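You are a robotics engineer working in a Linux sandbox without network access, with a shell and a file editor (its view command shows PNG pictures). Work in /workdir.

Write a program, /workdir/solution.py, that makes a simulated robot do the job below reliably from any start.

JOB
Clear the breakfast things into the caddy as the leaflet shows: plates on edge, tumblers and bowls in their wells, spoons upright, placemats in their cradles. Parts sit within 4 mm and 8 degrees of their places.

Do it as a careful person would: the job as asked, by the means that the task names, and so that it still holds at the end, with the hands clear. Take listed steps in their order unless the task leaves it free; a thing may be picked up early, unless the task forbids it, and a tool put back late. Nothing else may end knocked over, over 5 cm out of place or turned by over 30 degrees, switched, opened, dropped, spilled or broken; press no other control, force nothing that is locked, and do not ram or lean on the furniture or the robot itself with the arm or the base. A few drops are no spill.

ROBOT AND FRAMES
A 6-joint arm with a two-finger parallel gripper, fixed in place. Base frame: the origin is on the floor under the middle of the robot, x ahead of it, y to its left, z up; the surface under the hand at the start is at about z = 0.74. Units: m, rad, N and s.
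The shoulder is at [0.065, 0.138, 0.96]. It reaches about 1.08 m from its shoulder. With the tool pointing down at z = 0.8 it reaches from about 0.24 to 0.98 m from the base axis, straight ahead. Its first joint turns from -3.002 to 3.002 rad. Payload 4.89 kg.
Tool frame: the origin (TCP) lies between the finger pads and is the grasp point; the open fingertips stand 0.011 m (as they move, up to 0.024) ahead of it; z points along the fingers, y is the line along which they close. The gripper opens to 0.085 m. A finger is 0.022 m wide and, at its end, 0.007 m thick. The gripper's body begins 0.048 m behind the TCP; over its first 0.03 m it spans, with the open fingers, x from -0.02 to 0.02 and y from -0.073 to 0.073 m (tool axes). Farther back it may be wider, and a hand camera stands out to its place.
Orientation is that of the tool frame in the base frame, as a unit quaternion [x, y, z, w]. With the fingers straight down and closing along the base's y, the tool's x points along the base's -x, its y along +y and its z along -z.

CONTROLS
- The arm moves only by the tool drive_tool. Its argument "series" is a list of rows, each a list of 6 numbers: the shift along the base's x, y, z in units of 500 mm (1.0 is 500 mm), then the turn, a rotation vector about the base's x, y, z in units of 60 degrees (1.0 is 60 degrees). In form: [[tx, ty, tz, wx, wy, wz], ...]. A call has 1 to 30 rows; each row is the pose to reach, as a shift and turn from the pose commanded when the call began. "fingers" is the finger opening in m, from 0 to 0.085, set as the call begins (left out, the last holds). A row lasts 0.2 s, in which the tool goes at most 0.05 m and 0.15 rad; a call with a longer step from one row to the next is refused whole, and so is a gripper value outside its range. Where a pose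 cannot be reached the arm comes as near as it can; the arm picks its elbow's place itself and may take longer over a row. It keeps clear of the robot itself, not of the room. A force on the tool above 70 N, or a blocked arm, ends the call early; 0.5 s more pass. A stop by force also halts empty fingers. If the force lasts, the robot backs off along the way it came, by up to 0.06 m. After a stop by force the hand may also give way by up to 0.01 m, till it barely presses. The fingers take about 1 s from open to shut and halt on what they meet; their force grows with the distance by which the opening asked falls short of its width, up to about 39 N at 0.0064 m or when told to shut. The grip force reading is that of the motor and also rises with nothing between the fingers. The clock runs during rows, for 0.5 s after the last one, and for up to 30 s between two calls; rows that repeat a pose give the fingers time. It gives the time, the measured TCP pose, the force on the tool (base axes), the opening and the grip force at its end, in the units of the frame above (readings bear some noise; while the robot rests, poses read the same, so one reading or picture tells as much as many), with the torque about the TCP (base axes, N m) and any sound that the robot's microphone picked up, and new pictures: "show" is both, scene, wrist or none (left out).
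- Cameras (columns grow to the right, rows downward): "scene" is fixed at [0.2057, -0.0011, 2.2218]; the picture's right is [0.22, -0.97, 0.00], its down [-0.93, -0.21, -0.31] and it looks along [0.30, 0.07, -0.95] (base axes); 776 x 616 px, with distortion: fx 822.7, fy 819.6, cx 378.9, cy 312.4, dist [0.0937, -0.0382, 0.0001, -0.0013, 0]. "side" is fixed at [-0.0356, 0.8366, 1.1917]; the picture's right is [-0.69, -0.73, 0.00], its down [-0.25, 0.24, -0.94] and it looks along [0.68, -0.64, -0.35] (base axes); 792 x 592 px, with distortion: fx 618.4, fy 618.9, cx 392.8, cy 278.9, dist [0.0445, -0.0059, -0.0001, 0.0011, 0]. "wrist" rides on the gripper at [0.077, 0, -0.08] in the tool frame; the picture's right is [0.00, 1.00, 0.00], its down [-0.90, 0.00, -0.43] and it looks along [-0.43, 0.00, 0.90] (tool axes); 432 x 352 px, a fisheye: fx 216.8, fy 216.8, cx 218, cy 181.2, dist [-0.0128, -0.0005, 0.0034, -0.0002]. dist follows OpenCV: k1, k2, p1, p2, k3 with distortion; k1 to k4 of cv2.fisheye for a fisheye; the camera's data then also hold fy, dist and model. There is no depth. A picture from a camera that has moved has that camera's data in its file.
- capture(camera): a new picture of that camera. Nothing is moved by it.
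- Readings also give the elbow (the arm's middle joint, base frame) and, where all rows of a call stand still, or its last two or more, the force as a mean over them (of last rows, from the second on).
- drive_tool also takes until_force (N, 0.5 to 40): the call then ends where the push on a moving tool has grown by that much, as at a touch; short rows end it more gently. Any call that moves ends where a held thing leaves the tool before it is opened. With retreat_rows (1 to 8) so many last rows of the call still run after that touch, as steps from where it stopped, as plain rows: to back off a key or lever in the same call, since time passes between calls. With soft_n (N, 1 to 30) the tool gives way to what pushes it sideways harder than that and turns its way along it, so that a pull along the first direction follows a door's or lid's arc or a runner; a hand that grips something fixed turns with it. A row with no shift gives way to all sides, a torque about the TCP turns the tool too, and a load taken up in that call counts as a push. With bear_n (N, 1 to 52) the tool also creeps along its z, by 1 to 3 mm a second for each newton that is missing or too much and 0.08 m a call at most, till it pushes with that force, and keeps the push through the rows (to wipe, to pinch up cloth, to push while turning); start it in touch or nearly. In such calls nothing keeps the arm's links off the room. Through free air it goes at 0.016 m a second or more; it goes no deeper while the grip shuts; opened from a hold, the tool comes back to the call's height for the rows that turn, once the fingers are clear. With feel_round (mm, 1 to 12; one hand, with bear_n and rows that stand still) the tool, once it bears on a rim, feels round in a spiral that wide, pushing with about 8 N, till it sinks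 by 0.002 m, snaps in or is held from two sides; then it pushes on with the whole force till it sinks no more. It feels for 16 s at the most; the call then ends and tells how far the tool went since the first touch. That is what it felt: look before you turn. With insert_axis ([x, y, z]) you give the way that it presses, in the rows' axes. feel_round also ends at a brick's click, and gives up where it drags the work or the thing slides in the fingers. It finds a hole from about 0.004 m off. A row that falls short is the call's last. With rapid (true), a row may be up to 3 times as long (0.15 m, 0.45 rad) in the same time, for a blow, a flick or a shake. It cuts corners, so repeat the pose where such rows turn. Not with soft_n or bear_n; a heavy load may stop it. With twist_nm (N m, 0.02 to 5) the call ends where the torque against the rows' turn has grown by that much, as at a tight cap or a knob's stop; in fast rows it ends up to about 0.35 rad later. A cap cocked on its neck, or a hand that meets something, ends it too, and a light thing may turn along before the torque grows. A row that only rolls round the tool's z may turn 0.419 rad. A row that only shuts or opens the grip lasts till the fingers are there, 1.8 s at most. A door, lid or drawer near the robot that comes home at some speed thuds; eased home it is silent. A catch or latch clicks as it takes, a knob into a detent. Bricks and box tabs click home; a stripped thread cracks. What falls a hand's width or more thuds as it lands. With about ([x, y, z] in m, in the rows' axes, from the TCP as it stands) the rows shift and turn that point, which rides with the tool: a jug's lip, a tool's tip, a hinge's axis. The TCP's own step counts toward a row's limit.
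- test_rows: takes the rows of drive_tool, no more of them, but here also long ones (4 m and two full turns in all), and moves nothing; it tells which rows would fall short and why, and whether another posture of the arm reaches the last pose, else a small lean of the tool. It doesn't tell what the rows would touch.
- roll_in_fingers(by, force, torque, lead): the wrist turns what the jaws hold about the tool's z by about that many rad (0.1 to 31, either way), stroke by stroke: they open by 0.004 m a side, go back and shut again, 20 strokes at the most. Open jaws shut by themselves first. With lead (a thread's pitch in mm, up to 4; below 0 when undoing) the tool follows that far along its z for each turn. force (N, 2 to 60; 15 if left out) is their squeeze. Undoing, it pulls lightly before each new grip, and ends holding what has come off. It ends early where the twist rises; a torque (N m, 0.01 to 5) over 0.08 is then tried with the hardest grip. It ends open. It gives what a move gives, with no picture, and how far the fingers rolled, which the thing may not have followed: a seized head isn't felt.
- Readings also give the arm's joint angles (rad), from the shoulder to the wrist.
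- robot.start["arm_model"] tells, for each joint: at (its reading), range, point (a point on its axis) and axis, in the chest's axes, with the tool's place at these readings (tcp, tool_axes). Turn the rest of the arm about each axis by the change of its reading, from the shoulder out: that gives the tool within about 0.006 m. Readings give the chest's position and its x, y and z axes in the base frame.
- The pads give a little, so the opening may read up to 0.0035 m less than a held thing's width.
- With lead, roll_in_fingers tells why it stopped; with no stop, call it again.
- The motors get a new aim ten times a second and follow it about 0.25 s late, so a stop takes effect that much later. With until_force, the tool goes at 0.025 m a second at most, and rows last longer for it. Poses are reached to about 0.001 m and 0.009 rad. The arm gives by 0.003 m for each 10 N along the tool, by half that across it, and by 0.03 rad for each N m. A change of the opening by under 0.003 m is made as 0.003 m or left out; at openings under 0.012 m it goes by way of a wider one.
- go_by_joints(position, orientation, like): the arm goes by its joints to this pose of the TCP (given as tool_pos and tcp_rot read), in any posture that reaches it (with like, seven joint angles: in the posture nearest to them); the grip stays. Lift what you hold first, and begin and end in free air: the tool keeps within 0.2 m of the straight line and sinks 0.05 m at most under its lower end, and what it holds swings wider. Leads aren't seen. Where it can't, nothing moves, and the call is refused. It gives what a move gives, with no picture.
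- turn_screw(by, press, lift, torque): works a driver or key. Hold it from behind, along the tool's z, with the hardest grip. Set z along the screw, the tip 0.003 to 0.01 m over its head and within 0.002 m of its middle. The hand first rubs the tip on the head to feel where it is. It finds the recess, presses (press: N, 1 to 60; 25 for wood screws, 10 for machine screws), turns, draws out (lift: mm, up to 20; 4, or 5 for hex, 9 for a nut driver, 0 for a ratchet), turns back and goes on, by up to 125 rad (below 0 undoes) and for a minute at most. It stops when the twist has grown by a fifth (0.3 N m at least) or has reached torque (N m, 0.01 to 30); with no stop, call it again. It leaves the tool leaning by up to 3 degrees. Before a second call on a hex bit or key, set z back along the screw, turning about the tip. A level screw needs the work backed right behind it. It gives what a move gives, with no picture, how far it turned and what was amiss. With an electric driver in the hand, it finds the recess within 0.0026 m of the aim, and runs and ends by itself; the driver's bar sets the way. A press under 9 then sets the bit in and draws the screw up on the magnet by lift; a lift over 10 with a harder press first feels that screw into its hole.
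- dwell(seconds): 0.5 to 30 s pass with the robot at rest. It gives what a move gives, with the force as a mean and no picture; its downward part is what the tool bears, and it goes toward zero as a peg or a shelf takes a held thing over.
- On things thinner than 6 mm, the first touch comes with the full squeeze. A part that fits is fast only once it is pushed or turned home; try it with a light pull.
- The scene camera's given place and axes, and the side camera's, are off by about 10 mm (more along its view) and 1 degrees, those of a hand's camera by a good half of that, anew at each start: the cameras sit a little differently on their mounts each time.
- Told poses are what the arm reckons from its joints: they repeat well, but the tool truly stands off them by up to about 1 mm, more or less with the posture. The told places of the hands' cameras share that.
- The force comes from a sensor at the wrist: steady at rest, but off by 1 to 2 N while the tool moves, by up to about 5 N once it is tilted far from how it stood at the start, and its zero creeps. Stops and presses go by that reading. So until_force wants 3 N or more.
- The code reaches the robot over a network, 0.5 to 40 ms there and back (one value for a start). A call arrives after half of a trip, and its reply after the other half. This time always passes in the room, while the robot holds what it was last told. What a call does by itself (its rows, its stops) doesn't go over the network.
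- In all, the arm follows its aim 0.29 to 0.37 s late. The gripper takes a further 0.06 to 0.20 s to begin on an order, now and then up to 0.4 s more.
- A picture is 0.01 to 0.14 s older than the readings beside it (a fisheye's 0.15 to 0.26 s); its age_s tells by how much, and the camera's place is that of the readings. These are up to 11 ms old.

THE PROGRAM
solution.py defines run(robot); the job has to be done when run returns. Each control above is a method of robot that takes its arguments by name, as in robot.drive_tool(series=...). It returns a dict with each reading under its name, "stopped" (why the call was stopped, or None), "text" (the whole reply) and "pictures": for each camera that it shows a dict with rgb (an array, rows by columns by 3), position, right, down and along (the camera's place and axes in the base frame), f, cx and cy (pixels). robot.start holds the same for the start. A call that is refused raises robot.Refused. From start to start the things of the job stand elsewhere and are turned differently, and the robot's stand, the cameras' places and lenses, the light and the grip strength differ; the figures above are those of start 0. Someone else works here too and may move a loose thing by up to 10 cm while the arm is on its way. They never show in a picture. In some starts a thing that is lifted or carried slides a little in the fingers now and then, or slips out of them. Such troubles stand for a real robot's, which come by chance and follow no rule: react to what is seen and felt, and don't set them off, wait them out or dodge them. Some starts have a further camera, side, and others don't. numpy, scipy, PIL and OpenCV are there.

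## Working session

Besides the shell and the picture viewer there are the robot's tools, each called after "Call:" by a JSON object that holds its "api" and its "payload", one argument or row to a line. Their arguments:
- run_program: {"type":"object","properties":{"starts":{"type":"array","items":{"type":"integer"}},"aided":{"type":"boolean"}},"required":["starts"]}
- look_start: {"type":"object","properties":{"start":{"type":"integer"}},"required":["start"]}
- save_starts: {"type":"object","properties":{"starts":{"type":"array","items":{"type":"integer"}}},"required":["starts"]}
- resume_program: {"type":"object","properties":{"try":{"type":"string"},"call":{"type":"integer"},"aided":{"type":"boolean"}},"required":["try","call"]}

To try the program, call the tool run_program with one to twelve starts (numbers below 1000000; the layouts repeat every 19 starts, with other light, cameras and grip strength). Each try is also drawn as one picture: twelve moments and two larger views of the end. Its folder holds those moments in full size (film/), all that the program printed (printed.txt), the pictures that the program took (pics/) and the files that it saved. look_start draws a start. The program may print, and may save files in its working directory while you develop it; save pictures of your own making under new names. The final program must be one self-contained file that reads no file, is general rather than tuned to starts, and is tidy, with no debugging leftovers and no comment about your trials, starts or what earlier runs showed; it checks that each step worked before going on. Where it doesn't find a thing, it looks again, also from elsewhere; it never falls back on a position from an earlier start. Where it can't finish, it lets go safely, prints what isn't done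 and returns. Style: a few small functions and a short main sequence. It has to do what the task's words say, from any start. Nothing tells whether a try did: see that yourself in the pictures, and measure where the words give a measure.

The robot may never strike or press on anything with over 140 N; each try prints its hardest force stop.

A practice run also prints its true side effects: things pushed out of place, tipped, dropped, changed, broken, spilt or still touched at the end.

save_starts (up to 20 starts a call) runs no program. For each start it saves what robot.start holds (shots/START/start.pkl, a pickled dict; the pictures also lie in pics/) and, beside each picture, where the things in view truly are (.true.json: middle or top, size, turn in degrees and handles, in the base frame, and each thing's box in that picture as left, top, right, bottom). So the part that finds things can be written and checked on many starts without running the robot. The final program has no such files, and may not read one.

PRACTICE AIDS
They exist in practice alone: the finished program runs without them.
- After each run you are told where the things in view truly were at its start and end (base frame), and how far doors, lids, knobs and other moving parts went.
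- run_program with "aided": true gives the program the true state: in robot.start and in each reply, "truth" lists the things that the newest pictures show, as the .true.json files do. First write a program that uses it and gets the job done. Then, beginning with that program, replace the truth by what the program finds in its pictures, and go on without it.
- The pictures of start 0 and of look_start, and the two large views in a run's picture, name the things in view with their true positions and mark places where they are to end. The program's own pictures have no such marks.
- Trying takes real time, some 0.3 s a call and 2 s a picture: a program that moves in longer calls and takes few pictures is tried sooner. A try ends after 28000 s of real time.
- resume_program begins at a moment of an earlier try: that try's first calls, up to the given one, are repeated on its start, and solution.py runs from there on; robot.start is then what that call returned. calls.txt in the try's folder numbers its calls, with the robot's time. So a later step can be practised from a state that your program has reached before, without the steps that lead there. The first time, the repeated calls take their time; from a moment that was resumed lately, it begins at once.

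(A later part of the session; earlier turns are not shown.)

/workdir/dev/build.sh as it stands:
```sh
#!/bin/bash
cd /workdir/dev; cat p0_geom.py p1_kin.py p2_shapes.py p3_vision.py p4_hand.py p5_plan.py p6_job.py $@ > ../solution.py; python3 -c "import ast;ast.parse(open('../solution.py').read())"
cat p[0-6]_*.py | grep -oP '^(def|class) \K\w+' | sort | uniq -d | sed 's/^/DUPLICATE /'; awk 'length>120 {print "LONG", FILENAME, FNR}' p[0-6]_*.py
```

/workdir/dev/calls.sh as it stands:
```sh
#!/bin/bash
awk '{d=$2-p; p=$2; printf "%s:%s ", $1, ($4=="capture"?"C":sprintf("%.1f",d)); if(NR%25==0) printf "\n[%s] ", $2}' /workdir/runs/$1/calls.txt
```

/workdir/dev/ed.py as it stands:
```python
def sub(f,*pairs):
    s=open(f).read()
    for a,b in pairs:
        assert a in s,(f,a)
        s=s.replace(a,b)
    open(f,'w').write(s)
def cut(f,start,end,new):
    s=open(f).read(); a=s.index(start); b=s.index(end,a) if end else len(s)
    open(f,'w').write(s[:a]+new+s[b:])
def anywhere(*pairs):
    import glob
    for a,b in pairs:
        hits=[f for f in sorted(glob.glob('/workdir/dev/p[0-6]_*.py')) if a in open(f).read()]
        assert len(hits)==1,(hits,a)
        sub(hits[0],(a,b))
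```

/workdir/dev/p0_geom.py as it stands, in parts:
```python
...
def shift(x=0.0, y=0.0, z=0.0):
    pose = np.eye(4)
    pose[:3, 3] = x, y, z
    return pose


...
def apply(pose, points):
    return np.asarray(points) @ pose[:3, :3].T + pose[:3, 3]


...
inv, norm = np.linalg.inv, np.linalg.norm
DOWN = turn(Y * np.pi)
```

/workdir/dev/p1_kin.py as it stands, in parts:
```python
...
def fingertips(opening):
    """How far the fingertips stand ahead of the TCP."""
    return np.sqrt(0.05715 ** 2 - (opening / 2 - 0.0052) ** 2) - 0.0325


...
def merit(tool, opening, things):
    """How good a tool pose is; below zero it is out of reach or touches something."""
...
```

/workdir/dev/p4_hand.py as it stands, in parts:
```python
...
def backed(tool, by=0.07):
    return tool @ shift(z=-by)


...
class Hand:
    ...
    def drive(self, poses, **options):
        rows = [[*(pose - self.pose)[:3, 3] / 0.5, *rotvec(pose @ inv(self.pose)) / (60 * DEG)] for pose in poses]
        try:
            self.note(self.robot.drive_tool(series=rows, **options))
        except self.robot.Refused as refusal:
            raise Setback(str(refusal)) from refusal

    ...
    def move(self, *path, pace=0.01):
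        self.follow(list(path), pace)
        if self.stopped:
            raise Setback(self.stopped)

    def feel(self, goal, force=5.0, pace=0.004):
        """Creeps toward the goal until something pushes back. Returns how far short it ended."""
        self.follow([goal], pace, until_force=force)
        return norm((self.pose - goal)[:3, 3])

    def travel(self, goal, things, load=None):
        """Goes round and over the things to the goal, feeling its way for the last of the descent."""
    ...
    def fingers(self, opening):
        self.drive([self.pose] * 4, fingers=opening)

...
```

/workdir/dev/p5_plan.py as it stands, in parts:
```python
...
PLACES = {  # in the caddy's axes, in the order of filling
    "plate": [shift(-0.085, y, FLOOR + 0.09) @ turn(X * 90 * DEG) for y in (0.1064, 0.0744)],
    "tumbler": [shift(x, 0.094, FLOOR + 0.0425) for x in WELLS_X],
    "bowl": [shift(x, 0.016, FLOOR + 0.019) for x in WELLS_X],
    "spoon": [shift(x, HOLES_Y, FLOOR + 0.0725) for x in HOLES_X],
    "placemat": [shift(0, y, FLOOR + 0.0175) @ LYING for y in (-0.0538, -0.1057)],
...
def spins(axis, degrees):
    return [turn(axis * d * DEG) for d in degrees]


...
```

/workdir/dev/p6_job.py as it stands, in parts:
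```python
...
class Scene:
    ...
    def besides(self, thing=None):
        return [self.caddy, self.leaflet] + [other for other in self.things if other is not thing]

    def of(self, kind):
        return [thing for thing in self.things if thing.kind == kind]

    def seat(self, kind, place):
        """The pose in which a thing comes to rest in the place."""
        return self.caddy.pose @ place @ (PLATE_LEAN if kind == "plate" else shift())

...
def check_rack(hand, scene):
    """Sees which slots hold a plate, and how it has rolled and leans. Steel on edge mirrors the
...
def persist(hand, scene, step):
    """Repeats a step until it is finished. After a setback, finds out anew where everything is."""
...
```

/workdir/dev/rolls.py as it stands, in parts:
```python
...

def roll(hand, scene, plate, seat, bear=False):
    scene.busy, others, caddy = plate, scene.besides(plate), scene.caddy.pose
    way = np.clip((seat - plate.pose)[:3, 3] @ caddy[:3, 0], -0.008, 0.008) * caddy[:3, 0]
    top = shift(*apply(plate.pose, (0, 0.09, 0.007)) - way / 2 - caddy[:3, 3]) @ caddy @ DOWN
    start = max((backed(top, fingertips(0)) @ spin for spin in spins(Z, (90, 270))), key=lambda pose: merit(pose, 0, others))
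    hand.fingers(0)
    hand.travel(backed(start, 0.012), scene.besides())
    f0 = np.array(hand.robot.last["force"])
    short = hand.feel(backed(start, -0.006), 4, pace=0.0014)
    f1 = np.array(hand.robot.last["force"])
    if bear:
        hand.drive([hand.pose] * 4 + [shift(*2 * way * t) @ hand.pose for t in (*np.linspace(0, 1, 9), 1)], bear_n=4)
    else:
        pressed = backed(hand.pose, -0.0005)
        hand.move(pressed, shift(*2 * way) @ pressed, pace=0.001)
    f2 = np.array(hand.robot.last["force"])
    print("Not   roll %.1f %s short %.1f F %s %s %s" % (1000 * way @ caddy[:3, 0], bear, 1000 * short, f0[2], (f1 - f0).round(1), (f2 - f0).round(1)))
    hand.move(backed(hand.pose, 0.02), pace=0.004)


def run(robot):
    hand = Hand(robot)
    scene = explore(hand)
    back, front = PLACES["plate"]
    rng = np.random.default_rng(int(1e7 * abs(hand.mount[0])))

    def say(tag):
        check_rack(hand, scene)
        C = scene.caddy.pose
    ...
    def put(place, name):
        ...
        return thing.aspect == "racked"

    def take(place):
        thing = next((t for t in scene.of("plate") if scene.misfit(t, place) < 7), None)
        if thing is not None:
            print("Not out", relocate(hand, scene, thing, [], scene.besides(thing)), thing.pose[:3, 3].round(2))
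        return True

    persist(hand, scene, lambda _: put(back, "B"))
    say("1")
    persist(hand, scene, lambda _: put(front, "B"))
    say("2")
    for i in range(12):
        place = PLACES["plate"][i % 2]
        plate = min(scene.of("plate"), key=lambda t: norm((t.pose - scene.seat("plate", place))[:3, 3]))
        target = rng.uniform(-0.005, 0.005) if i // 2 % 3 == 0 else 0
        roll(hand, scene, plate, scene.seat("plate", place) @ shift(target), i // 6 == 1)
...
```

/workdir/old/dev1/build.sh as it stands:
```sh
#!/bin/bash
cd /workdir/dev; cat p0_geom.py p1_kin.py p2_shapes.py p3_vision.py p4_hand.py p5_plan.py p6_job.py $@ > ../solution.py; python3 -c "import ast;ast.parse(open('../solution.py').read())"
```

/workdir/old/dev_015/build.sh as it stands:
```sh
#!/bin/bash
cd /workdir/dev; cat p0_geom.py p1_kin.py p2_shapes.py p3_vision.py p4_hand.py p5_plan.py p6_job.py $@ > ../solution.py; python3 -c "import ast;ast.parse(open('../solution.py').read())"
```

```bash
cd /workdir/dev; for r in ../runs/054_*; do echo $r; grep -B1 -A2 "trundle" $r/trace.txt | grep -v "pic \|^--\|fit " | cut -c1-170; done; echo; grep -A1 "feel short.*roll" ../runs/052_start160/trace.txt | tail -12 | cut -c1-170
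```

```text
../runs/054_start150
    [call 82] stopped in row 14: the force on the tool changed by as much as was ask F=[-0.4, -0.1, 0.5] w=0.0
  feel short 4.1 trundle
    [call 300] stopped in row 14: the force on the tool changed by as much as was ask F=[0.1, -0.4, 0.7] w=0.0
  feel short 3.9 trundle
    [call 306] stopped in row 14: the force on the tool changed by as much as was ask F=[0.0, -0.6, 1.4] w=0.0
  feel short 4.3 trundle
    [call 329] stopped in row 13: the force on the tool changed by as much as was ask F=[0.2, -0.1, 1.4] w=0.0
  feel short 4.5 trundle
    [call 344] stopped in row 13: the force on the tool changed by as much as was ask F=[1.0, -0.5, 1.0] w=0.0
  feel short 4.0 trundle
    [call 355] stopped in row 14: the force on the tool changed by as much as was ask F=[0.2, -0.2, 0.8] w=0.0
  feel short 3.9 trundle
../runs/054_start160
    [call 82] stopped in row 13: the force on the tool changed by as much as was ask F=[0.5, -0.3, 0.9] w=0.0
  feel short 3.6 trundle
    [call 93] stopped in row 13: the force on the tool changed by as much as was ask F=[-0.2, 0.3, 0.8] w=0.0
  feel short 3.7 trundle
    [call 293] stopped in row 14: the force on the tool changed by as much as was ask F=[0.9, -0.5, 0.1] w=0.0
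  feel short 3.7 trundle
    [call 299] stopped in row 14: the force on the tool changed by as much as was ask F=[0.6, 0.2, 0.9] w=0.0
  feel short 3.9 trundle
    [call 322] stopped in row 12: the force on the tool changed by as much as was ask F=[0.7, -0.6, 1.2] w=0.0
  feel short 4.6 trundle
    [call 337] stopped in row 14: the force on the tool changed by as much as was ask F=[0.4, -0.9, 0.8] w=0.0
  feel short 3.9 trundle
../runs/054_start163
    [call 96] stopped in row 13: the force on the tool changed by as much as was ask F=[0.4, 0.3, 1.4] w=0.0
  feel short 4.5 trundle
    [call 298] stopped in row 13: the force on the tool changed by as much as was ask F=[-0.1, 0.2, 0.4] w=0.0
  feel short 3.7 trundle
    [call 304] stopped in row 13: the force on the tool changed by as much as was ask F=[0.5, 0.3, 0.4] w=0.0
  feel short 4.8 trundle
    [call 328] stopped in row 14: the force on the tool changed by as much as was ask F=[0.2, 0.1, 0.5] w=0.0
  feel short 3.9 trundle
    [call 343] stopped in row 13: the force on the tool changed by as much as was ask F=[0.7, 0.9, 0.3] w=0.0
  feel short 4.8 trundle

--
  feel short 5.2 roll
Not   roll 4.4 True short 5.2 F 0.2 [-0.3  0.1  1.1] [-0.8  0.5  2.3]
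--
  feel short 5.1 roll
Not   roll 0.1 True short 5.1 F 0.9 [ 0.2 -0.2 -0.1] [0.4 0.2 5. ]
--
  feel short 4.8 roll
Not   roll -0.2 True short 4.8 F 0.6 [-0.7 -0.9  0.2] [-0.2 -0.5  2.4]
--
  feel short 5.0 roll
Not   roll -0.2 True short 5.0 F 0.2 [-0.1  0.4  0.2] [-0.2  0.4  2.9]
```

```bash
cd /workdir/dev; python3 - <<'E'
s=open('rolls.py').read()
a=s.index('def roll('); b=s.index('def run(robot)'); c=s.index('    persist(hand, scene, lambda _: put(back, "B"))')
new='''def roll(hand, scene, plate, seat, mode):
    scene.busy, others, caddy = plate, scene.besides(plate), scene.caddy.pose
    way = np.clip((seat - plate.pose)[:3, 3] @ caddy[:3, 0], -0.008, 0.008) * caddy[:3, 0]
    top = shift(*apply(plate.pose, (0, 0.09, 0.007)) - way / 2 - caddy[:3, 3]) @ caddy @ DOWN
    start = max((backed(top, fingertips(0)) @ spin for spin in spins(Z, (90, 270))), key=lambda pose: merit(pose, 0, others))
    hand.fingers(0)
    hand.travel(backed(start, 0.012), scene.besides())
    f0 = np.array(hand.robot.last["force"])
    short = hand.feel(backed(start, -0.006), 4, pace=0.0014)
    f1, p1 = np.array(hand.robot.last["force"]), hand.pose
    if mode == 0:
        hand.drive([shift(*2 * way * share) @ hand.pose for share in np.linspace(-0.5, 1.1, 14).clip(0, 1)], bear_n=4)
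    else:
        pressed = backed(hand.pose, -mode)
        hand.move(pressed, shift(*2 * way) @ pressed, pace=0.001)
    f2, p2 = np.array(hand.robot.last["force"]), hand.pose
    hand.move(backed(hand.pose, 0.02), pace=0.004)
    return 1000 * way @ caddy[:3, 0], "mode %.1f short %.1f F %.1f %.1f %.1f dz %.1f" % (1000 * mode, 1000 * short, f0[2], f1[2], f2[2], 1000 * (p2 - p1)[2, 3])


'''
open('rolls2.py','w').write(s[:a]+new+s[b:c]+'''    persist(hand, scene, lambda _: put(back, "A"))
    persist(hand, scene, lambda _: put(front, "A"))
    check_rack(hand, scene)

    def both():
        return [min(scene.of("plate"), key=lambda t: norm((t.pose - scene.seat("plate", p))[:3, 3])) for p in PLACES["plate"]]

    def xs():
        return np.array([1000 * (apply(inv(scene.caddy.pose), t.pose[:3, 3])[0] + 0.085) for t in both()])

    for i in range(18):
        before = xs()
        target = -np.sign(before[i % 2]) * rng.uniform(0.001, 0.004)
        way, text = roll(hand, scene, both()[i % 2], scene.seat("plate", PLACES["plate"][i % 2]) @ shift(target), (0, 0.0012, 0.0022)[i % 3])
        check_rack(hand, scene)
        d = xs() - before
        print("Not %s asked %.1f got %.1f other %.1f %s" % ("bf"[i % 2], way, d[i % 2], d[1 - i % 2], text))
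''')
E
./build.sh rolls2.py harness.py
```

```text
(no output)
```

Call:
{"api": "run_program", "payload": {
  "starts": [163,160,150],
  "aided": true
}}

```text
start 163: the program ran to its end; ended at 770 s after 302 calls; force stops 0; side effects: none; picture: runs/055_start163/film.png
truly, at the start (base frame, m): clearing caddy middle [0.492, 0.082, 0.784], turned 88.0 degrees; breakfast plate middle [0.447, 0.383, 0.75], turned -91.0 degrees; steel curry bowl middle [0.864, 0.373, 0.759], turned -126.0 degrees; steel tumbler middle [0.601, 0.369, 0.782], turned -94.0 degrees; breakfast spoon middle [0.757, 0.298, 0.746], turned 95.0 degrees; rolled placemat middle [0.551, 0.54, 0.757], turned -6.0 degrees; breakfast plate middle [0.466, -0.216, 0.75], turned -6.0 degrees; steel curry bowl middle [0.634, -0.164, 0.759], turned -97.0 degrees; steel tumbler middle [0.636, -0.302, 0.782], turned -87.0 degrees; breakfast spoon middle [0.715, -0.217, 0.746], turned -88.0 degrees; rolled placemat middle [0.496, -0.421, 0.757], turned 19.0 degrees; leaflet middle [0.884, -0.047, 0.873], turned -99.0 degrees
truly, at the end (base frame, m): clearing caddy middle [0.492, 0.082, 0.784], turned 88.0 degrees; breakfast plate middle [0.38, 0.002, 0.841], turned -91.0 degrees; steel curry bowl middle [0.864, 0.373, 0.759], turned -126.0 degrees; steel tumbler middle [0.601, 0.369, 0.782], turned -94.0 degrees; breakfast spoon middle [0.757, 0.298, 0.746], turned 95.0 degrees; rolled placemat middle [0.551, 0.54, 0.757], turned -6.0 degrees; breakfast plate middle [0.412, -0.003, 0.841], turned -87.0 degrees; steel curry bowl middle [0.634, -0.164, 0.759], turned -97.0 degrees; steel tumbler middle [0.636, -0.302, 0.782], turned -87.0 degrees; breakfast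 spoon middle [0.715, -0.217, 0.746], turned -88.0 degrees; rolled placemat middle [0.496, -0.421, 0.757], turned 19.0 degrees; leaflet middle [0.884, -0.047, 0.873], turned -99.0 degrees
Looking again: the tumbler has been moved x1
Not b asked 3.5 got 2.9 other 0.0 mode 0.0 short 3.4 F 0.2 0.8 2.3 dz 0.4 x1
Not f asked -4.2 got -3.5 other 0.6 mode 1.2 short 4.3 F -0.5 1.0 2.8 dz 0.0 x1
Not b asked -4.3 got -3.1 other -0.3 mode 2.2 short 3.9 F 0.1 1.1 4.6 dz -0.5 x1
Not f asked 5.0 got 4.8 other -0.1 mode 0.0 short 4.7 F 0.5 2.5 5.7 dz -0.5 x1
Not b asked 2.4 got 2.0 other -0.2 mode 1.2 short 3.6 F 0.2 0.7 2.9 dz 0.2 x1
Not f asked -4.3 got -3.7 other -0.2 mode 2.2 short 4.2 F 0.6 1.2 6.2 dz 0.1 x1
Not b asked -2.0 got -1.8 other -0.6 mode 0.0 short 3.9 F 0.0 0.0 4.6 dz -0.5 x1
Not f asked 6.9 got 7.0 other -0.5 mode 1.2 short 4.3 F 0.7 1.1 2.4 dz -0.6 x1
Not b asked 3.9 got 3.2 other -0.2 mode 2.2 short 3.4 F 0.0 0.5 9.0 dz 0.2 x1
Not f asked -6.4 got -5.9 other 0.8 mode 0.0 short 3.8 F 0.0 0.4 4.7 dz 0.4 x1
Not b asked -5.1 got -3.7 other -0.1 mode 1.2 short 3.9 F -0.3 0.8 2.7 dz -0.3 x1
Not f asked 5.2 got 5.2 other -0.3 mode 2.2 short 4.5 F 0.0 1.2 5.8 dz -0.7 x1
Not b asked 4.5 got 4.5 other 0.1 mode 0.0 short 3.4 F -0.3 0.2 3.0 dz 0.6 x1
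Not f asked -4.9 got -4.7 other 0.1 mode 1.2 short 4.0 F 0.1 1.0 4.4 dz 0.0 x1
Not b asked -4.5 got -4.0 other 0.1 mode 2.2 short 3.9 F -0.2 0.2 4.7 dz -0.6 x1
Not f asked 2.9 got 2.2 other -0.3 mode 0.0 short 4.7 F 0.0 1.6 2.6 dz -0.5 x1
Not b asked 3.7 got 3.0 other 0.1 mode 1.2 short 3.5 F 1.0 0.4 5.9 dz 0.3 x1
Not f asked -4.6 got -4.3 other 0.5 mode 2.2 short 4.1 F 0.6 0.7 5.1 dz 0.2 x1

start 160: the program ran to its end; ended at 689 s after 268 calls; force stops 0; side effects: none; picture: runs/055_start160/film.png
truly, at the start (base frame, m): clearing caddy middle [0.559, -0.029, 0.784], turned 15.0 degrees; breakfast plate middle [0.453, 0.27, 0.75], turned -95.0 degrees; steel curry bowl middle [0.609, 0.277, 0.759], turned -80.0 degrees; steel tumbler middle [0.85, 0.142, 0.782], turned 164.0 degrees; breakfast spoon middle [0.733, 0.297, 0.746], turned 71.0 degrees; rolled placemat middle [0.596, 0.412, 0.757], turned 1.0 degrees; breakfast plate middle [0.475, -0.335, 0.75], turned -20.0 degrees; steel curry bowl middle [0.642, -0.3, 0.759], turned -92.0 degrees; steel tumbler middle [0.498, -0.584, 0.782], turned 147.0 degrees; breakfast spoon middle [0.73, -0.325, 0.746], turned -80.0 degrees; rolled placemat middle [0.515, -0.486, 0.757], turned 1.0 degrees
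truly, at the end (base frame, m): clearing caddy middle [0.559, -0.029, 0.784], turned 15.0 degrees; breakfast plate middle [0.448, 0.055, 0.841], turned -160.0 degrees; steel curry bowl middle [0.609, 0.277, 0.759], turned -80.0 degrees; steel tumbler middle [0.85, 0.142, 0.782], turned 164.0 degrees; breakfast spoon middle [0.733, 0.297, 0.746], turned 71.0 degrees; rolled placemat middle [0.596, 0.412, 0.757], turned 1.0 degrees; breakfast plate middle [0.456, 0.024, 0.841], turned 15.0 degrees; steel curry bowl middle [0.642, -0.3, 0.759], turned -92.0 degrees; steel tumbler middle [0.498, -0.584, 0.782], turned 147.0 degrees; breakfast spoon middle [0.73, -0.325, 0.746], turned -80.0 degrees; rolled placemat middle [0.515, -0.486, 0.757], turned 1.0 degrees
Not b asked -4.7 got -5.1 other -0.1 mode 0.0 short 5.0 F 0.6 0.9 4.1 dz 0.0 x1
Not f asked -6.2 got -5.7 other 0.2 mode 1.2 short 4.1 F 1.3 0.1 4.8 dz 0.4 x1
Not b asked 4.7 got 4.5 other -0.2 mode 2.2 short 5.0 F 0.0 1.1 5.0 dz 0.0 x1
Not f asked 6.2 got 6.1 other -0.1 mode 0.0 short 4.4 F 0.8 1.1 3.3 dz -0.5 x1
Not b asked -4.1 got -4.5 other 0.1 mode 1.2 short 5.1 F 0.1 0.6 3.2 dz -0.2 x1
Not f asked -5.8 got -5.8 other 0.1 mode 2.2 short 3.9 F 0.3 0.6 8.1 dz 0.1 x1
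Not b asked 5.7 got 4.9 other -0.2 mode 0.0 short 5.0 F 0.6 1.1 3.0 dz -0.1 x1
Not f asked 5.5 got 5.6 other -0.2 mode 1.2 short 4.3 F 0.3 1.3 3.4 dz -0.4 x1
Not b asked -3.2 got -3.3 other 0.1 mode 2.2 short 4.7 F 0.1 1.0 5.4 dz 0.2 x1
Not f asked -4.1 got -3.5 other 0.5 mode 0.0 short 3.9 F -0.1 0.0 3.0 dz 0.3 x1
Not b asked 5.1 got 5.2 other -0.1 mode 1.2 short 5.0 F 0.2 0.9 3.9 dz -0.3 x1
Not f asked 3.9 got 3.8 other -0.4 mode 2.2 short 4.3 F 0.5 0.7 5.3 dz -0.4 x1
Not b asked -5.0 got -5.6 other 0.0 mode 0.0 short 4.8 F 0.0 0.3 5.3 dz -0.1 x1
Not f asked -6.8 got -6.2 other 0.3 mode 1.2 short 3.9 F 0.0 1.1 4.5 dz 0.2 x1
Not b asked 3.8 got 4.1 other 0.2 mode 2.2 short 5.0 F -0.4 1.0 4.7 dz -0.2 x1
Not f asked 4.5 got 4.6 other -0.3 mode 0.0 short 4.4 F 1.1 1.2 3.1 dz -0.4 x1
Not b asked -4.2 got -3.6 other 0.1 mode 1.2 short 4.8 F 0.1 0.8 3.2 dz 0.1 x1
Not f asked -3.1 got -2.7 other 0.2 mode 2.2 short 4.2 F -0.5 1.3 4.3 dz -0.2 x1

start 150: the program ran to its end; ended at 517 s after 269 calls; force stops 0; side effects: none; picture: runs/055_start150/film.png
truly, at the start (base frame, m): clearing caddy middle [0.626, 0.039, 0.784], turned -169.0 degrees; breakfast plate middle [0.51, 0.325, 0.75], turned -92.0 degrees; steel curry bowl middle [0.681, 0.32, 0.759], turned -85.0 degrees; steel tumbler middle [0.572, 0.549, 0.782], turned 22.0 degrees; breakfast spoon middle [0.826, 0.298, 0.746], turned 62.0 degrees; rolled placemat middle [0.575, 0.462, 0.757], turned 0.0 degrees; breakfast plate middle [0.524, -0.302, 0.75], turned -90.0 degrees; steel curry bowl middle [0.689, -0.204, 0.759], turned -91.0 degrees; steel tumbler middle [0.673, -0.349, 0.782], turned -58.0 degrees; breakfast spoon middle [0.801, -0.312, 0.746], turned -89.0 degrees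; rolled placemat middle [0.591, -0.458, 0.757], turned -10.0 degrees
truly, at the end (base frame, m): clearing caddy middle [0.626, 0.039, 0.784], turned -169.0 degrees; breakfast plate middle [0.727, -0.053, 0.841], turned -162.0 degrees; steel curry bowl middle [0.681, 0.32, 0.759], turned -85.0 degrees; steel tumbler middle [0.572, 0.549, 0.782], turned 22.0 degrees; breakfast spoon middle [0.826, 0.298, 0.746], turned 62.0 degrees; rolled placemat middle [0.575, 0.462, 0.757], turned 0.0 degrees; breakfast plate middle [0.723, -0.021, 0.841], turned 7.0 degrees; steel curry bowl middle [0.689, -0.204, 0.759], turned -91.0 degrees; steel tumbler middle [0.673, -0.349, 0.782], turned -58.0 degrees; breakfast spoon middle [0.801, -0.312, 0.746], turned -89.0 degrees; rolled placemat middle [0.591, -0.458, 0.757], turned -10.0 degrees; leaflet middle [0.945, -0.053, 0.873], turned -88.0 degrees
Not b asked -2.3 got -2.7 other -0.4 mode 0.0 short 3.8 F 0.3 0.9 3.5 dz 0.2 x1
Not f asked 4.3 got 4.8 other -0.1 mode 1.2 short 5.3 F 0.6 1.1 2.5 dz -0.5 x1
Not b asked 5.0 got 2.3 other 0.1 mode 2.2 short 4.3 F 0.0 1.0 4.4 dz -0.1 x1
Not f asked -6.1 got -5.3 other 0.4 mode 0.0 short 5.1 F 0.3 1.3 4.1 dz -0.1 x1
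Not b asked -2.5 got 0.1 other 0.1 mode 1.2 short 4.3 F 0.1 0.9 2.8 dz -0.2 x1
Not f asked 3.8 got 3.9 other -0.5 mode 2.2 short 5.4 F 0.8 1.2 4.8 dz -0.2 x1
Not b asked -4.2 got -4.0 other 0.1 mode 0.0 short 4.1 F 0.4 1.2 4.2 dz 0.3 x1
Not f asked -4.9 got -5.1 other 0.1 mode 1.2 short 5.3 F 0.2 0.6 3.4 dz -0.2 x1
Not b asked 5.8 got 4.1 other 0.2 mode 2.2 short 4.5 F 0.7 1.0 4.7 dz -0.3 x1
Not f asked 4.4 got 4.4 other -0.2 mode 0.0 short 5.4 F 0.3 1.2 3.2 dz -0.3 x1
Not b asked -2.2 got -1.9 other -0.2 mode 1.2 short 4.2 F 0.3 1.5 3.4 dz -0.1 x1
Not f asked -5.5 got -4.8 other 0.4 mode 2.2 short 5.0 F 0.5 1.5 4.7 dz 0.0 x1
Not b asked 2.9 got 2.4 other -0.2 mode 0.0 short 4.2 F 0.5 0.9 4.3 dz -0.2 x1
Not f asked 4.4 got 4.6 other 0.2 mode 1.2 short 5.4 F 0.9 1.2 3.3 dz -0.3 x1
Not b asked -4.5 got -4.0 other -0.2 mode 2.2 short 4.1 F 0.8 1.5 5.1 dz 0.3 x1
Not f asked -4.7 got -4.6 other 0.3 mode 0.0 short 5.2 F 1.1 1.6 3.3 dz 0.1 x1
Not b asked 5.4 got 5.1 other -0.1 mode 1.2 short 4.4 F 0.6 1.0 3.2 dz -0.1 x1
Not f asked 4.5 got 3.8 other -0.2 mode 2.2 short 5.3 F 0.3 1.3 4.5 dz -0.1 x1
```

```bash
cd /workdir/dev; python3 - <<'E'
from ed import *
sub('p6_job.py',('''    hand.drive([shift(*2 * way * share) @ hand.pose for share in np.linspace(-0.5, 1.1, 14).clip(0, 1)], bear_n=4)
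''','''    pressed = backed(hand.pose, -0.0018)
    hand.move(pressed, shift(*2 * way) @ pressed, pace=0.001)  # a wheel's top goes twice as far as its middle
'''))
E
./build.sh; rm -r ../old/solution_055.py ../old/src055; cp ../solution.py ../old/solution_056.py; mkdir -p ../old/src056; cp p[0-6]_*.py ../old/src056/; diff ../old/solution_047.py ../solution.py
```

```text
491c491,492
<     hand flies high. A load stays low, level and among the things, where a fall does it no harm."""
---
>     hand flies high. A load stays low, level and among the things, where a fall does it no harm,
>     and a placemat that is brought in lengthwise keeps straight on."""
499a501
>     lengthwise = bool(load) and load.kind == "placemat" and abs(unit(b - a) @ (start @ pivot)[:3, 2]) > 0.95
513c515,516
<             ways.append((norm(np.diff(track, axis=0), axis=1) @ (0.02 + rises + astray)[1:], path))
---
>             effort = norm(np.diff(track, axis=0), axis=1) @ (0.02 + rises + astray)[1:]
>             ways.append((effort + lengthwise * (abs(bow) + abs(wave)), path))
744c747
<     "plate": (0.0013, 0.004, 0.004, 0.1), "tumbler": (0.004, 0.004, 0.004, 0.1), "bowl": (0.004, 0.004, 0.004, 0.1),
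---
>     "plate": (0.001, 0.004, 0.004, 0.1), "tumbler": (0.004, 0.004, 0.004, 0.1), "bowl": (0.004, 0.004, 0.004, 0.1),
856c859,860
<         found = [guess for kind in ORDER if len(self.of(kind)) < 2 for guess in self.candidates(views, kind)]
---
>         missing = [kind for kind in ORDER if views and len(self.of(kind)) < 2]
>         found = [guess for kind in missing for guess in self.candidates(views, kind)]
933,934c937
<     if held.aspect != "racked":
<         load.pose = inv(hand.pose) @ fit([view], held, IN_HAND[load.kind], (), held.pose, (10, 6, 4, 2.5, 2)).pose
---
>     load.pose = inv(hand.pose) @ fit([view], held, IN_HAND[load.kind], (), held.pose, (10, 6, 4, 2.5, 2)).pose
977c980
<     hand.move(shift(z=0.011 if far else 0.004) @ hand.pose, pace=0.006)
---
>     hand.move((shift(z=0.011) if thing.resting else hover) @ hand.pose, pace=0.006)
1030a1034,1049
> def trundle(hand, scene, plate, seat):
>     """Rolls a racked plate along its slot to its seat, with the shut fingers resting on its top."""
>     scene.busy, others, caddy = plate, scene.besides(plate), scene.caddy.pose
>     way = np.clip((seat - plate.pose)[:3, 3] @ caddy[:3, 0], -0.008, 0.008) * caddy[:3, 0]
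>     top = shift(*apply(plate.pose, (0, 0.09, 0.007)) - way / 2 - caddy[:3, 3]) @ caddy @ DOWN
>     start = max((backed(top, fingertips(0)) @ spin for spin in spins(Z, (-90, 90))),
>                 key=lambda pose: merit(pose, 0, others))
>     hand.fingers(0)
>     hand.travel(backed(start, 0.012), scene.besides())
>     if not 0.001 < hand.feel(backed(start, -0.006), 4, pace=0.0014) < 0.01:
>         raise Setback("the fingers missed the plate's top")
>     pressed = backed(hand.pose, -0.0018)
>     hand.move(pressed, shift(*2 * way) @ pressed, pace=0.001)  # a wheel's top goes twice as far as its middle
>     hand.move(backed(hand.pose, 0.02), pace=0.004)
> 
> 
1086,1087c1105,1106
<         if thing.aspect == "standing" and norm((thing.pose - seat)[:3, 3]) < 0.012:
<             square(hand, scene, thing, seat)
---
>         if thing.aspect in ("racked", "standing") and norm((thing.pose - seat)[:3, 3]) < 0.02:
>             (trundle if kind == "plate" else square)(hand, scene, thing, seat)
1091c1110
<         if not blocked and relocate(hand, scene, thing, goals, others):
---
>         if not blocked and thing.aspect != "racked" and relocate(hand, scene, thing, goals, others):
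```

Call:
{"api": "run_program", "payload": {
  "starts": [179,164,166,167,168,169]
}}

```text
start 179: the program ran to its end; ended at 997 s after 432 calls; force stops 0; side effects: none; picture: runs/056_start179/film.png
truly, at the start (base frame, m): clearing caddy middle [0.559, -0.029, 0.784], turned 15.0 degrees; breakfast plate middle [0.453, 0.27, 0.75], turned -95.0 degrees; steel curry bowl middle [0.609, 0.277, 0.759], turned -80.0 degrees; steel tumbler middle [0.85, 0.142, 0.782], turned 164.0 degrees; breakfast spoon middle [0.733, 0.297, 0.746], turned 71.0 degrees; rolled placemat middle [0.596, 0.412, 0.757], turned 1.0 degrees; breakfast plate middle [0.475, -0.335, 0.75], turned -20.0 degrees; steel curry bowl middle [0.642, -0.3, 0.759], turned -92.0 degrees; steel tumbler middle [0.498, -0.584, 0.782], turned 147.0 degrees; breakfast spoon middle [0.73, -0.325, 0.746], turned -80.0 degrees; rolled placemat middle [0.515, -0.486, 0.757], turned 1.0 degrees
truly, at the end (base frame, m): clearing caddy middle [0.559, -0.029, 0.784], turned 15.0 degrees; breakfast plate middle [0.458, 0.025, 0.841], turned -161.0 degrees; steel curry bowl middle [0.687, 0.02, 0.771], turned -83.0 degrees; steel tumbler middle [0.667, 0.096, 0.794], turned 166.0 degrees; breakfast spoon middle [0.513, -0.033, 0.824], turned 109.0 degrees; rolled placemat middle [0.569, -0.082, 0.769], turned 15.0 degrees; breakfast plate middle [0.45, 0.055, 0.841], turned 15.0 degrees; steel curry bowl middle [0.61, 0.0, 0.771], turned -94.0 degrees; steel tumbler middle [0.59, 0.077, 0.794], turned 147.0 degrees; breakfast spoon middle [0.436, -0.052, 0.825], turned -82.0 degrees; rolled placemat middle [0.586, -0.131, 0.769], turned 15.0 degrees
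Looking again: the placemat did not go in

start 164: the program ran to its end; ended at 729 s after 318 calls; force stops 0; side effects: none; picture: runs/056_start164/film.png
truly, at the start (base frame, m): clearing caddy middle [0.731, 0.068, 0.784], turned -88.0 degrees; breakfast plate middle [0.622, 0.377, 0.75], turned -88.0 degrees; steel curry bowl middle [0.778, 0.352, 0.759], turned -85.0 degrees; steel tumbler middle [0.783, 0.451, 0.782], turned -92.0 degrees; breakfast spoon middle [0.872, 0.384, 0.746], turned 79.0 degrees; rolled placemat middle [0.729, 0.563, 0.757], turned -16.0 degrees; breakfast plate middle [0.6, -0.235, 0.75], turned 89.0 degrees; steel curry bowl middle [0.759, -0.177, 0.759], turned -77.0 degrees; steel tumbler middle [0.776, -0.28, 0.782], turned 28.0 degrees; breakfast spoon middle [0.851, -0.247, 0.746], turned -92.0 degrees; rolled placemat middle [0.71, -0.418, 0.757], turned 17.0 degrees
truly, at the end (base frame, m): clearing caddy middle [0.731, 0.068, 0.784], turned -88.0 degrees; breakfast plate middle [0.838, 0.159, 0.841], turned -84.0 degrees; steel curry bowl middle [0.753, -0.067, 0.771], turned -83.0 degrees; steel tumbler middle [0.827, 0.014, 0.794], turned -85.0 degrees; breakfast spoon middle [0.735, 0.193, 0.824], turned 12.0 degrees; rolled placemat middle [0.627, 0.065, 0.769], turned -88.0 degrees; breakfast plate middle [0.805, 0.156, 0.842], turned 94.0 degrees; steel curry bowl middle [0.75, 0.012, 0.771], turned -86.0 degrees; steel tumbler middle [0.83, -0.063, 0.794], turned 34.0 degrees; breakfast spoon middle [0.737, 0.114, 0.824], turned 6.0 degrees; rolled placemat middle [0.679, 0.068, 0.769], turned 92.0 degrees; leaflet middle [1.023, 0.01, 0.873], turned -98.0 degrees

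start 166: the program ran to its end; ended at 801 s after 352 calls; force stops 0; side effects: none; picture: runs/056_start166/film.png
truly, at the start (base frame, m): clearing caddy middle [0.658, 0.07, 0.784], turned -90.0 degrees; breakfast plate middle [0.557, 0.36, 0.75], turned 90.0 degrees; steel curry bowl middle [0.713, 0.348, 0.759], turned -85.0 degrees; steel tumbler middle [0.903, 0.305, 0.782], turned -118.0 degrees; breakfast spoon middle [0.805, 0.378, 0.746], turned 79.0 degrees; rolled placemat middle [0.663, 0.556, 0.757], turned 0.0 degrees; breakfast plate middle [0.575, -0.235, 0.75], turned -20.0 degrees; steel curry bowl middle [0.735, -0.185, 0.759], turned -90.0 degrees; steel tumbler middle [0.753, -0.293, 0.782], turned -89.0 degrees; breakfast spoon middle [0.825, -0.261, 0.746], turned -88.0 degrees; rolled placemat middle [0.61, -0.408, 0.757], turned 1.0 degrees
truly, at the end (base frame, m): clearing caddy middle [0.658, 0.07, 0.784], turned -90.0 degrees; breakfast plate middle [0.767, 0.155, 0.841], turned -91.0 degrees; steel curry bowl middle [0.673, 0.012, 0.771], turned -86.0 degrees; steel tumbler middle [0.752, 0.011, 0.794], turned -121.0 degrees; breakfast spoon middle [0.663, 0.195, 0.824], turned 10.0 degrees; rolled placemat middle [0.552, 0.07, 0.769], turned -90.0 degrees; breakfast plate middle [0.735, 0.155, 0.841], turned 83.0 degrees; steel curry bowl middle [0.674, -0.067, 0.771], turned -88.0 degrees; steel tumbler middle [0.752, -0.067, 0.794], turned -90.0 degrees; breakfast spoon middle [0.664, 0.114, 0.824], turned 6.0 degrees; rolled placemat middle [0.604, 0.069, 0.769], turned 90.0 degrees; leaflet middle [0.982, 0.014, 0.873], turned -95.0 degrees
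Looking again: stopped in row 5: the held thing left the tool; the commanded pose is now the measured one

start 167: the program ran to its end; ended at 704 s after 314 calls; force stops 0; side effects: none; picture: runs/056_start167/film.png
truly, at the start (base frame, m): clearing caddy middle [0.707, 0.079, 0.784], turned -95.0 degrees; breakfast plate middle [0.575, 0.375, 0.75], turned -90.0 degrees; steel curry bowl middle [0.729, 0.369, 0.759], turned 46.0 degrees; steel tumbler middle [0.92, 0.229, 0.782], turned -57.0 degrees; breakfast spoon middle [0.889, 0.363, 0.746], turned 91.0 degrees; rolled placemat middle [0.648, 0.539, 0.757], turned -14.0 degrees; breakfast plate middle [0.559, -0.236, 0.75], turned 10.0 degrees; steel curry bowl middle [0.74, -0.194, 0.759], turned -90.0 degrees; steel tumbler middle [0.715, -0.296, 0.782], turned -21.0 degrees; breakfast spoon middle [0.867, -0.228, 0.746], turned -94.0 degrees; rolled placemat middle [0.612, -0.422, 0.757], turned -12.0 degrees
truly, at the end (base frame, m): clearing caddy middle [0.707, 0.079, 0.784], turned -95.0 degrees; breakfast plate middle [0.823, 0.154, 0.841], turned -97.0 degrees; steel curry bowl middle [0.719, 0.02, 0.771], turned 39.0 degrees; steel tumbler middle [0.798, 0.016, 0.794], turned -102.0 degrees; breakfast spoon middle [0.725, 0.202, 0.824], turned 3.0 degrees; rolled placemat middle [0.6, 0.088, 0.769], turned -95.0 degrees; breakfast plate middle [0.791, 0.157, 0.841], turned 84.0 degrees; steel curry bowl middle [0.712, -0.058, 0.771], turned -93.0 degrees; steel tumbler middle [0.79, -0.065, 0.794], turned -26.0 degrees; breakfast spoon middle [0.717, 0.123, 0.824], turned -112.0 degrees; rolled placemat middle [0.656, 0.085, 0.769], turned 85.0 degrees

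start 168: the program ran to its end; ended at 916 s after 410 calls; force stops 0; side effects: none; picture: runs/056_start168/film.png
truly, at the start (base frame, m): clearing caddy middle [0.605, 0.122, 0.784], turned -92.0 degrees; breakfast plate middle [0.52, 0.423, 0.75], turned -97.0 degrees; steel curry bowl middle [0.68, 0.37, 0.759], turned -14.0 degrees; steel tumbler middle [0.818, 0.23, 0.782], turned 78.0 degrees; breakfast spoon middle [0.855, 0.383, 0.746], turned 97.0 degrees; rolled placemat middle [0.598, 0.593, 0.757], turned -11.0 degrees; breakfast plate middle [0.514, -0.181, 0.75], turned 83.0 degrees; steel curry bowl middle [0.681, -0.146, 0.759], turned -94.0 degrees; steel tumbler middle [0.669, -0.235, 0.782], turned -89.0 degrees; breakfast spoon middle [0.785, -0.18, 0.746], turned -83.0 degrees; rolled placemat middle [0.604, -0.337, 0.757], turned -6.0 degrees
truly, at the end (base frame, m): clearing caddy middle [0.605, 0.122, 0.784], turned -92.0 degrees; breakfast plate middle [0.718, 0.204, 0.841], turned -93.0 degrees; steel curry bowl middle [0.621, 0.063, 0.771], turned 29.0 degrees; steel tumbler middle [0.699, 0.061, 0.794], turned 51.0 degrees; breakfast spoon middle [0.617, 0.246, 0.824], turned 7.0 degrees; rolled placemat middle [0.499, 0.125, 0.769], turned -92.0 degrees; breakfast plate middle [0.685, 0.205, 0.841], turned -90.0 degrees; steel curry bowl middle [0.618, -0.015, 0.771], turned -49.0 degrees; steel tumbler middle [0.696, -0.017, 0.794], turned -89.0 degrees; breakfast spoon middle [0.615, 0.167, 0.824], turned 0.0 degrees; rolled placemat middle [0.553, 0.126, 0.769], turned 88.0 degrees
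Looking again: the tumbler has been moved
Looking again: stopped in row 5: the held thing left the tool; the commanded pose is now the measured one
Looking again: stopped in row 6: the held thing left the tool; the commanded pose is now the measured one
Looking again: the bowl is not where it was
Looking again: the placemat may not be where it was put

start 169: the program ran to its end; ended at 819 s after 329 calls; force stops 0; side effects: none; picture: runs/056_start169/film.png
truly, at the start (base frame, m): clearing caddy middle [0.626, 0.039, 0.784], turned -169.0 degrees; breakfast plate middle [0.51, 0.325, 0.75], turned -92.0 degrees; steel curry bowl middle [0.681, 0.32, 0.759], turned -85.0 degrees; steel tumbler middle [0.572, 0.549, 0.782], turned 22.0 degrees; breakfast spoon middle [0.826, 0.298, 0.746], turned 62.0 degrees; rolled placemat middle [0.575, 0.462, 0.757], turned 0.0 degrees; breakfast plate middle [0.524, -0.302, 0.75], turned -90.0 degrees; steel curry bowl middle [0.689, -0.204, 0.759], turned -91.0 degrees; steel tumbler middle [0.673, -0.349, 0.782], turned -58.0 degrees; breakfast spoon middle [0.801, -0.312, 0.746], turned -89.0 degrees; rolled placemat middle [0.591, -0.458, 0.757], turned -10.0 degrees
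truly, at the end (base frame, m): clearing caddy middle [0.626, 0.039, 0.784], turned -169.0 degrees; breakfast plate middle [0.729, -0.053, 0.841], turned -168.0 degrees; steel curry bowl middle [0.571, 0.012, 0.771], turned -90.0 degrees; steel tumbler middle [0.585, -0.065, 0.794], turned 17.0 degrees; breakfast spoon middle [0.738, 0.098, 0.758], turned -20.0 degrees; rolled placemat middle [0.575, 0.462, 0.757], turned 0.0 degrees; breakfast plate middle [0.724, -0.021, 0.841], turned 7.0 degrees; steel curry bowl middle [0.494, -0.003, 0.771], turned -95.0 degrees; steel tumbler middle [0.508, -0.08, 0.794], turned -63.0 degrees; breakfast spoon middle [0.749, 0.055, 0.825], turned -151.0 degrees; rolled placemat middle [0.606, 0.142, 0.769], turned 11.0 degrees; leaflet middle [0.945, -0.053, 0.873], turned -88.0 degrees
Looking again: stopped in row 7: the held thing left the tool; the commanded pose is now the measured one
Looking again: stopped in row 30: the held thing left the tool; the commanded pose is now the measured one
Not done: a spoon is not in its place
Not done: a placemat is not in its place
```

View /workdir/runs/056_start169/film.png

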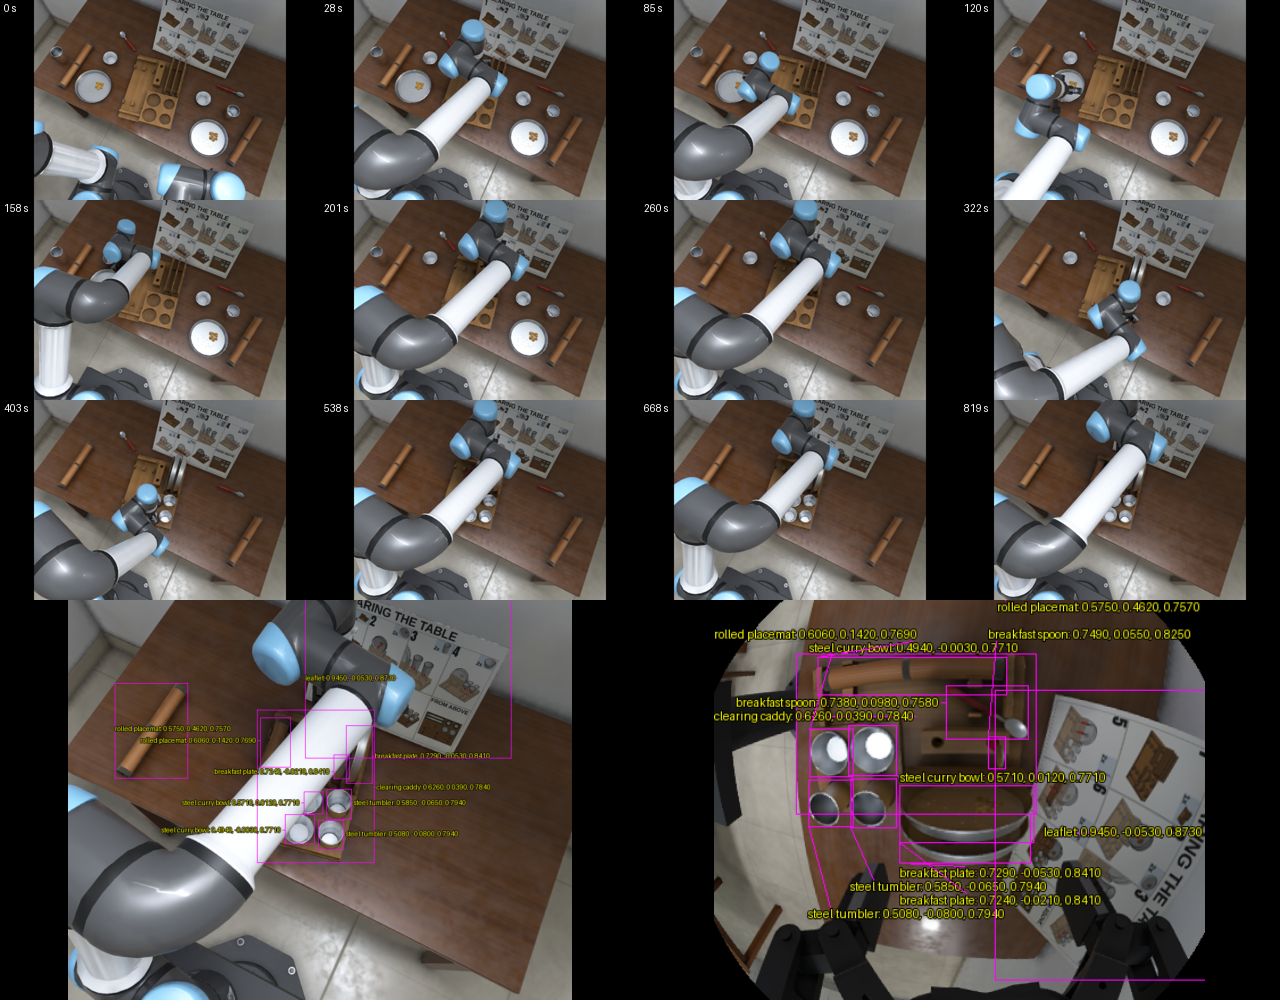

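```bash
cd /workdir/dev; cmp ../solution.py ../old/solution_056.py; ./calls.sh 056_start169
```

```text
1:2.1 2:C 3:3.1 4:C 5:3.1 6:C 7:2.8 8:C 9:3.7 10:C 11:3.7 12:C 13:9.5 14:C 15:3.2 16:C 17:3.5 18:C 19:4.1 20:C 21:8.2 22:C 23:1.1 24:C 25:29.7 
[78.0] 26:3.9 27:2.6 28:1.4 29:C 30:1.3 31:4.4 32:1.8 33:1.2 34:C 35:3.4 36:1.4 37:1.8 38:4.0 39:5.7 40:2.4 41:C 42:3.3 43:C 44:3.5 45:C 46:4.1 47:C 48:7.4 49:1.0 50:C 
[132.6] 51:1.1 52:C 53:7.4 54:5.7 55:2.6 56:1.4 57:C 58:1.0 59:4.4 60:2.0 61:1.4 62:C 63:8.1 64:2.9 65:C 66:1.2 67:6.6 68:6.6 69:2.4 70:2.0 71:1.6 72:C 73:4.3 74:2.4 75:C 
[197.8] 76:1.1 77:C 78:1.7 79:C 80:1.1 81:C 82:3.2 83:3.9 84:2.6 85:1.4 86:C 87:1.3 88:4.4 89:1.8 90:1.2 91:C 92:7.9 93:2.6 94:C 95:1.3 96:6.6 97:6.6 98:2.8 99:1.7 100:1.6 
[252.7] 101:C 102:4.3 103:2.4 104:C 105:1.1 106:C 107:2.7 108:4.2 109:1.4 110:C 111:1.3 112:4.3 113:2.0 114:1.2 115:C 116:7.8 117:1.8 118:1.2 119:C 120:1.1 121:6.4 122:1.6 123:2.0 124:C 125:2.2 
[301.8] 126:2.7 127:1.8 128:C 129:1.3 130:4.4 131:2.0 132:1.2 133:C 134:6.0 135:1.2 136:C 137:1.1 138:6.4 139:1.8 140:2.0 141:C 142:2.3 143:3.6 144:1.8 145:1.8 146:C 147:1.3 148:4.4 149:1.8 150:1.2 
[351.9] 151:C 152:5.8 153:C 154:1.1 155:6.3 156:1.8 157:2.0 158:C 159:2.3 160:3.1 161:1.8 162:1.4 163:C 164:1.3 165:4.4 166:1.8 167:1.2 168:C 169:5.7 170:4.0 171:C 172:1.2 173:6.2 174:1.8 175:2.0 
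[407.1] 176:C 177:8.0 178:4.1 179:2.6 180:1.4 181:C 182:1.2 183:4.4 184:1.8 185:1.2 186:C 187:3.8 188:C 189:1.1 190:6.6 191:2.7 192:2.1 193:2.0 194:C 195:1.5 196:2.5 197:3.4 198:1.4 199:C 200:1.2 
[460.2] 201:4.4 202:1.8 203:1.2 204:C 205:8.1 206:1.4 207:1.8 208:3.0 209:5.7 210:2.4 211:C 212:3.3 213:C 214:3.5 215:C 216:4.1 217:C 218:6.9 219:C 220:1.1 221:C 222:29.1 223:3.5 224:2.6 225:1.4 
[545.5] 226:C 227:1.3 228:4.4 229:1.8 230:1.2 231:C 232:2.8 233:C 234:1.1 235:6.6 236:2.7 237:1.6 238:2.0 239:C 240:15.0 241:2.6 242:3.4 243:1.4 244:C 245:1.2 246:4.4 247:1.8 248:1.2 249:C 250:8.1 
[610.1] 251:2.9 252:C 253:1.1 254:6.6 255:2.8 256:1.6 257:2.0 258:C 259:1.4 260:4.1 261:1.2 262:1.8 263:3.4 264:2.2 265:3.6 266:1.8 267:1.8 268:C 269:4.0 270:C 271:15.2 272:4.4 273:2.4 274:2.0 275:C 
[676.6] 276:1.2 277:4.4 278:2.0 279:1.2 280:C 281:8.0 282:2.5 283:1.0 284:C 285:1.1 286:6.6 287:1.2 288:1.6 289:2.0 290:C 291:6.5 292:2.0 293:C 294:3.3 295:C 296:3.5 297:C 298:4.1 299:C 300:7.9 
[736.8] 301:C 302:1.0 303:C 304:18.3 305:C 306:3.3 307:C 308:3.5 309:C 310:4.1 311:C 312:7.8 313:C 314:1.0 315:C 316:18.0 317:C 318:3.3 319:C 320:3.5 321:C 322:4.1 323:C 324:7.9 325:C 
[813.0] 326:1.1 327:C 328:1.9 329:2.8 
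```

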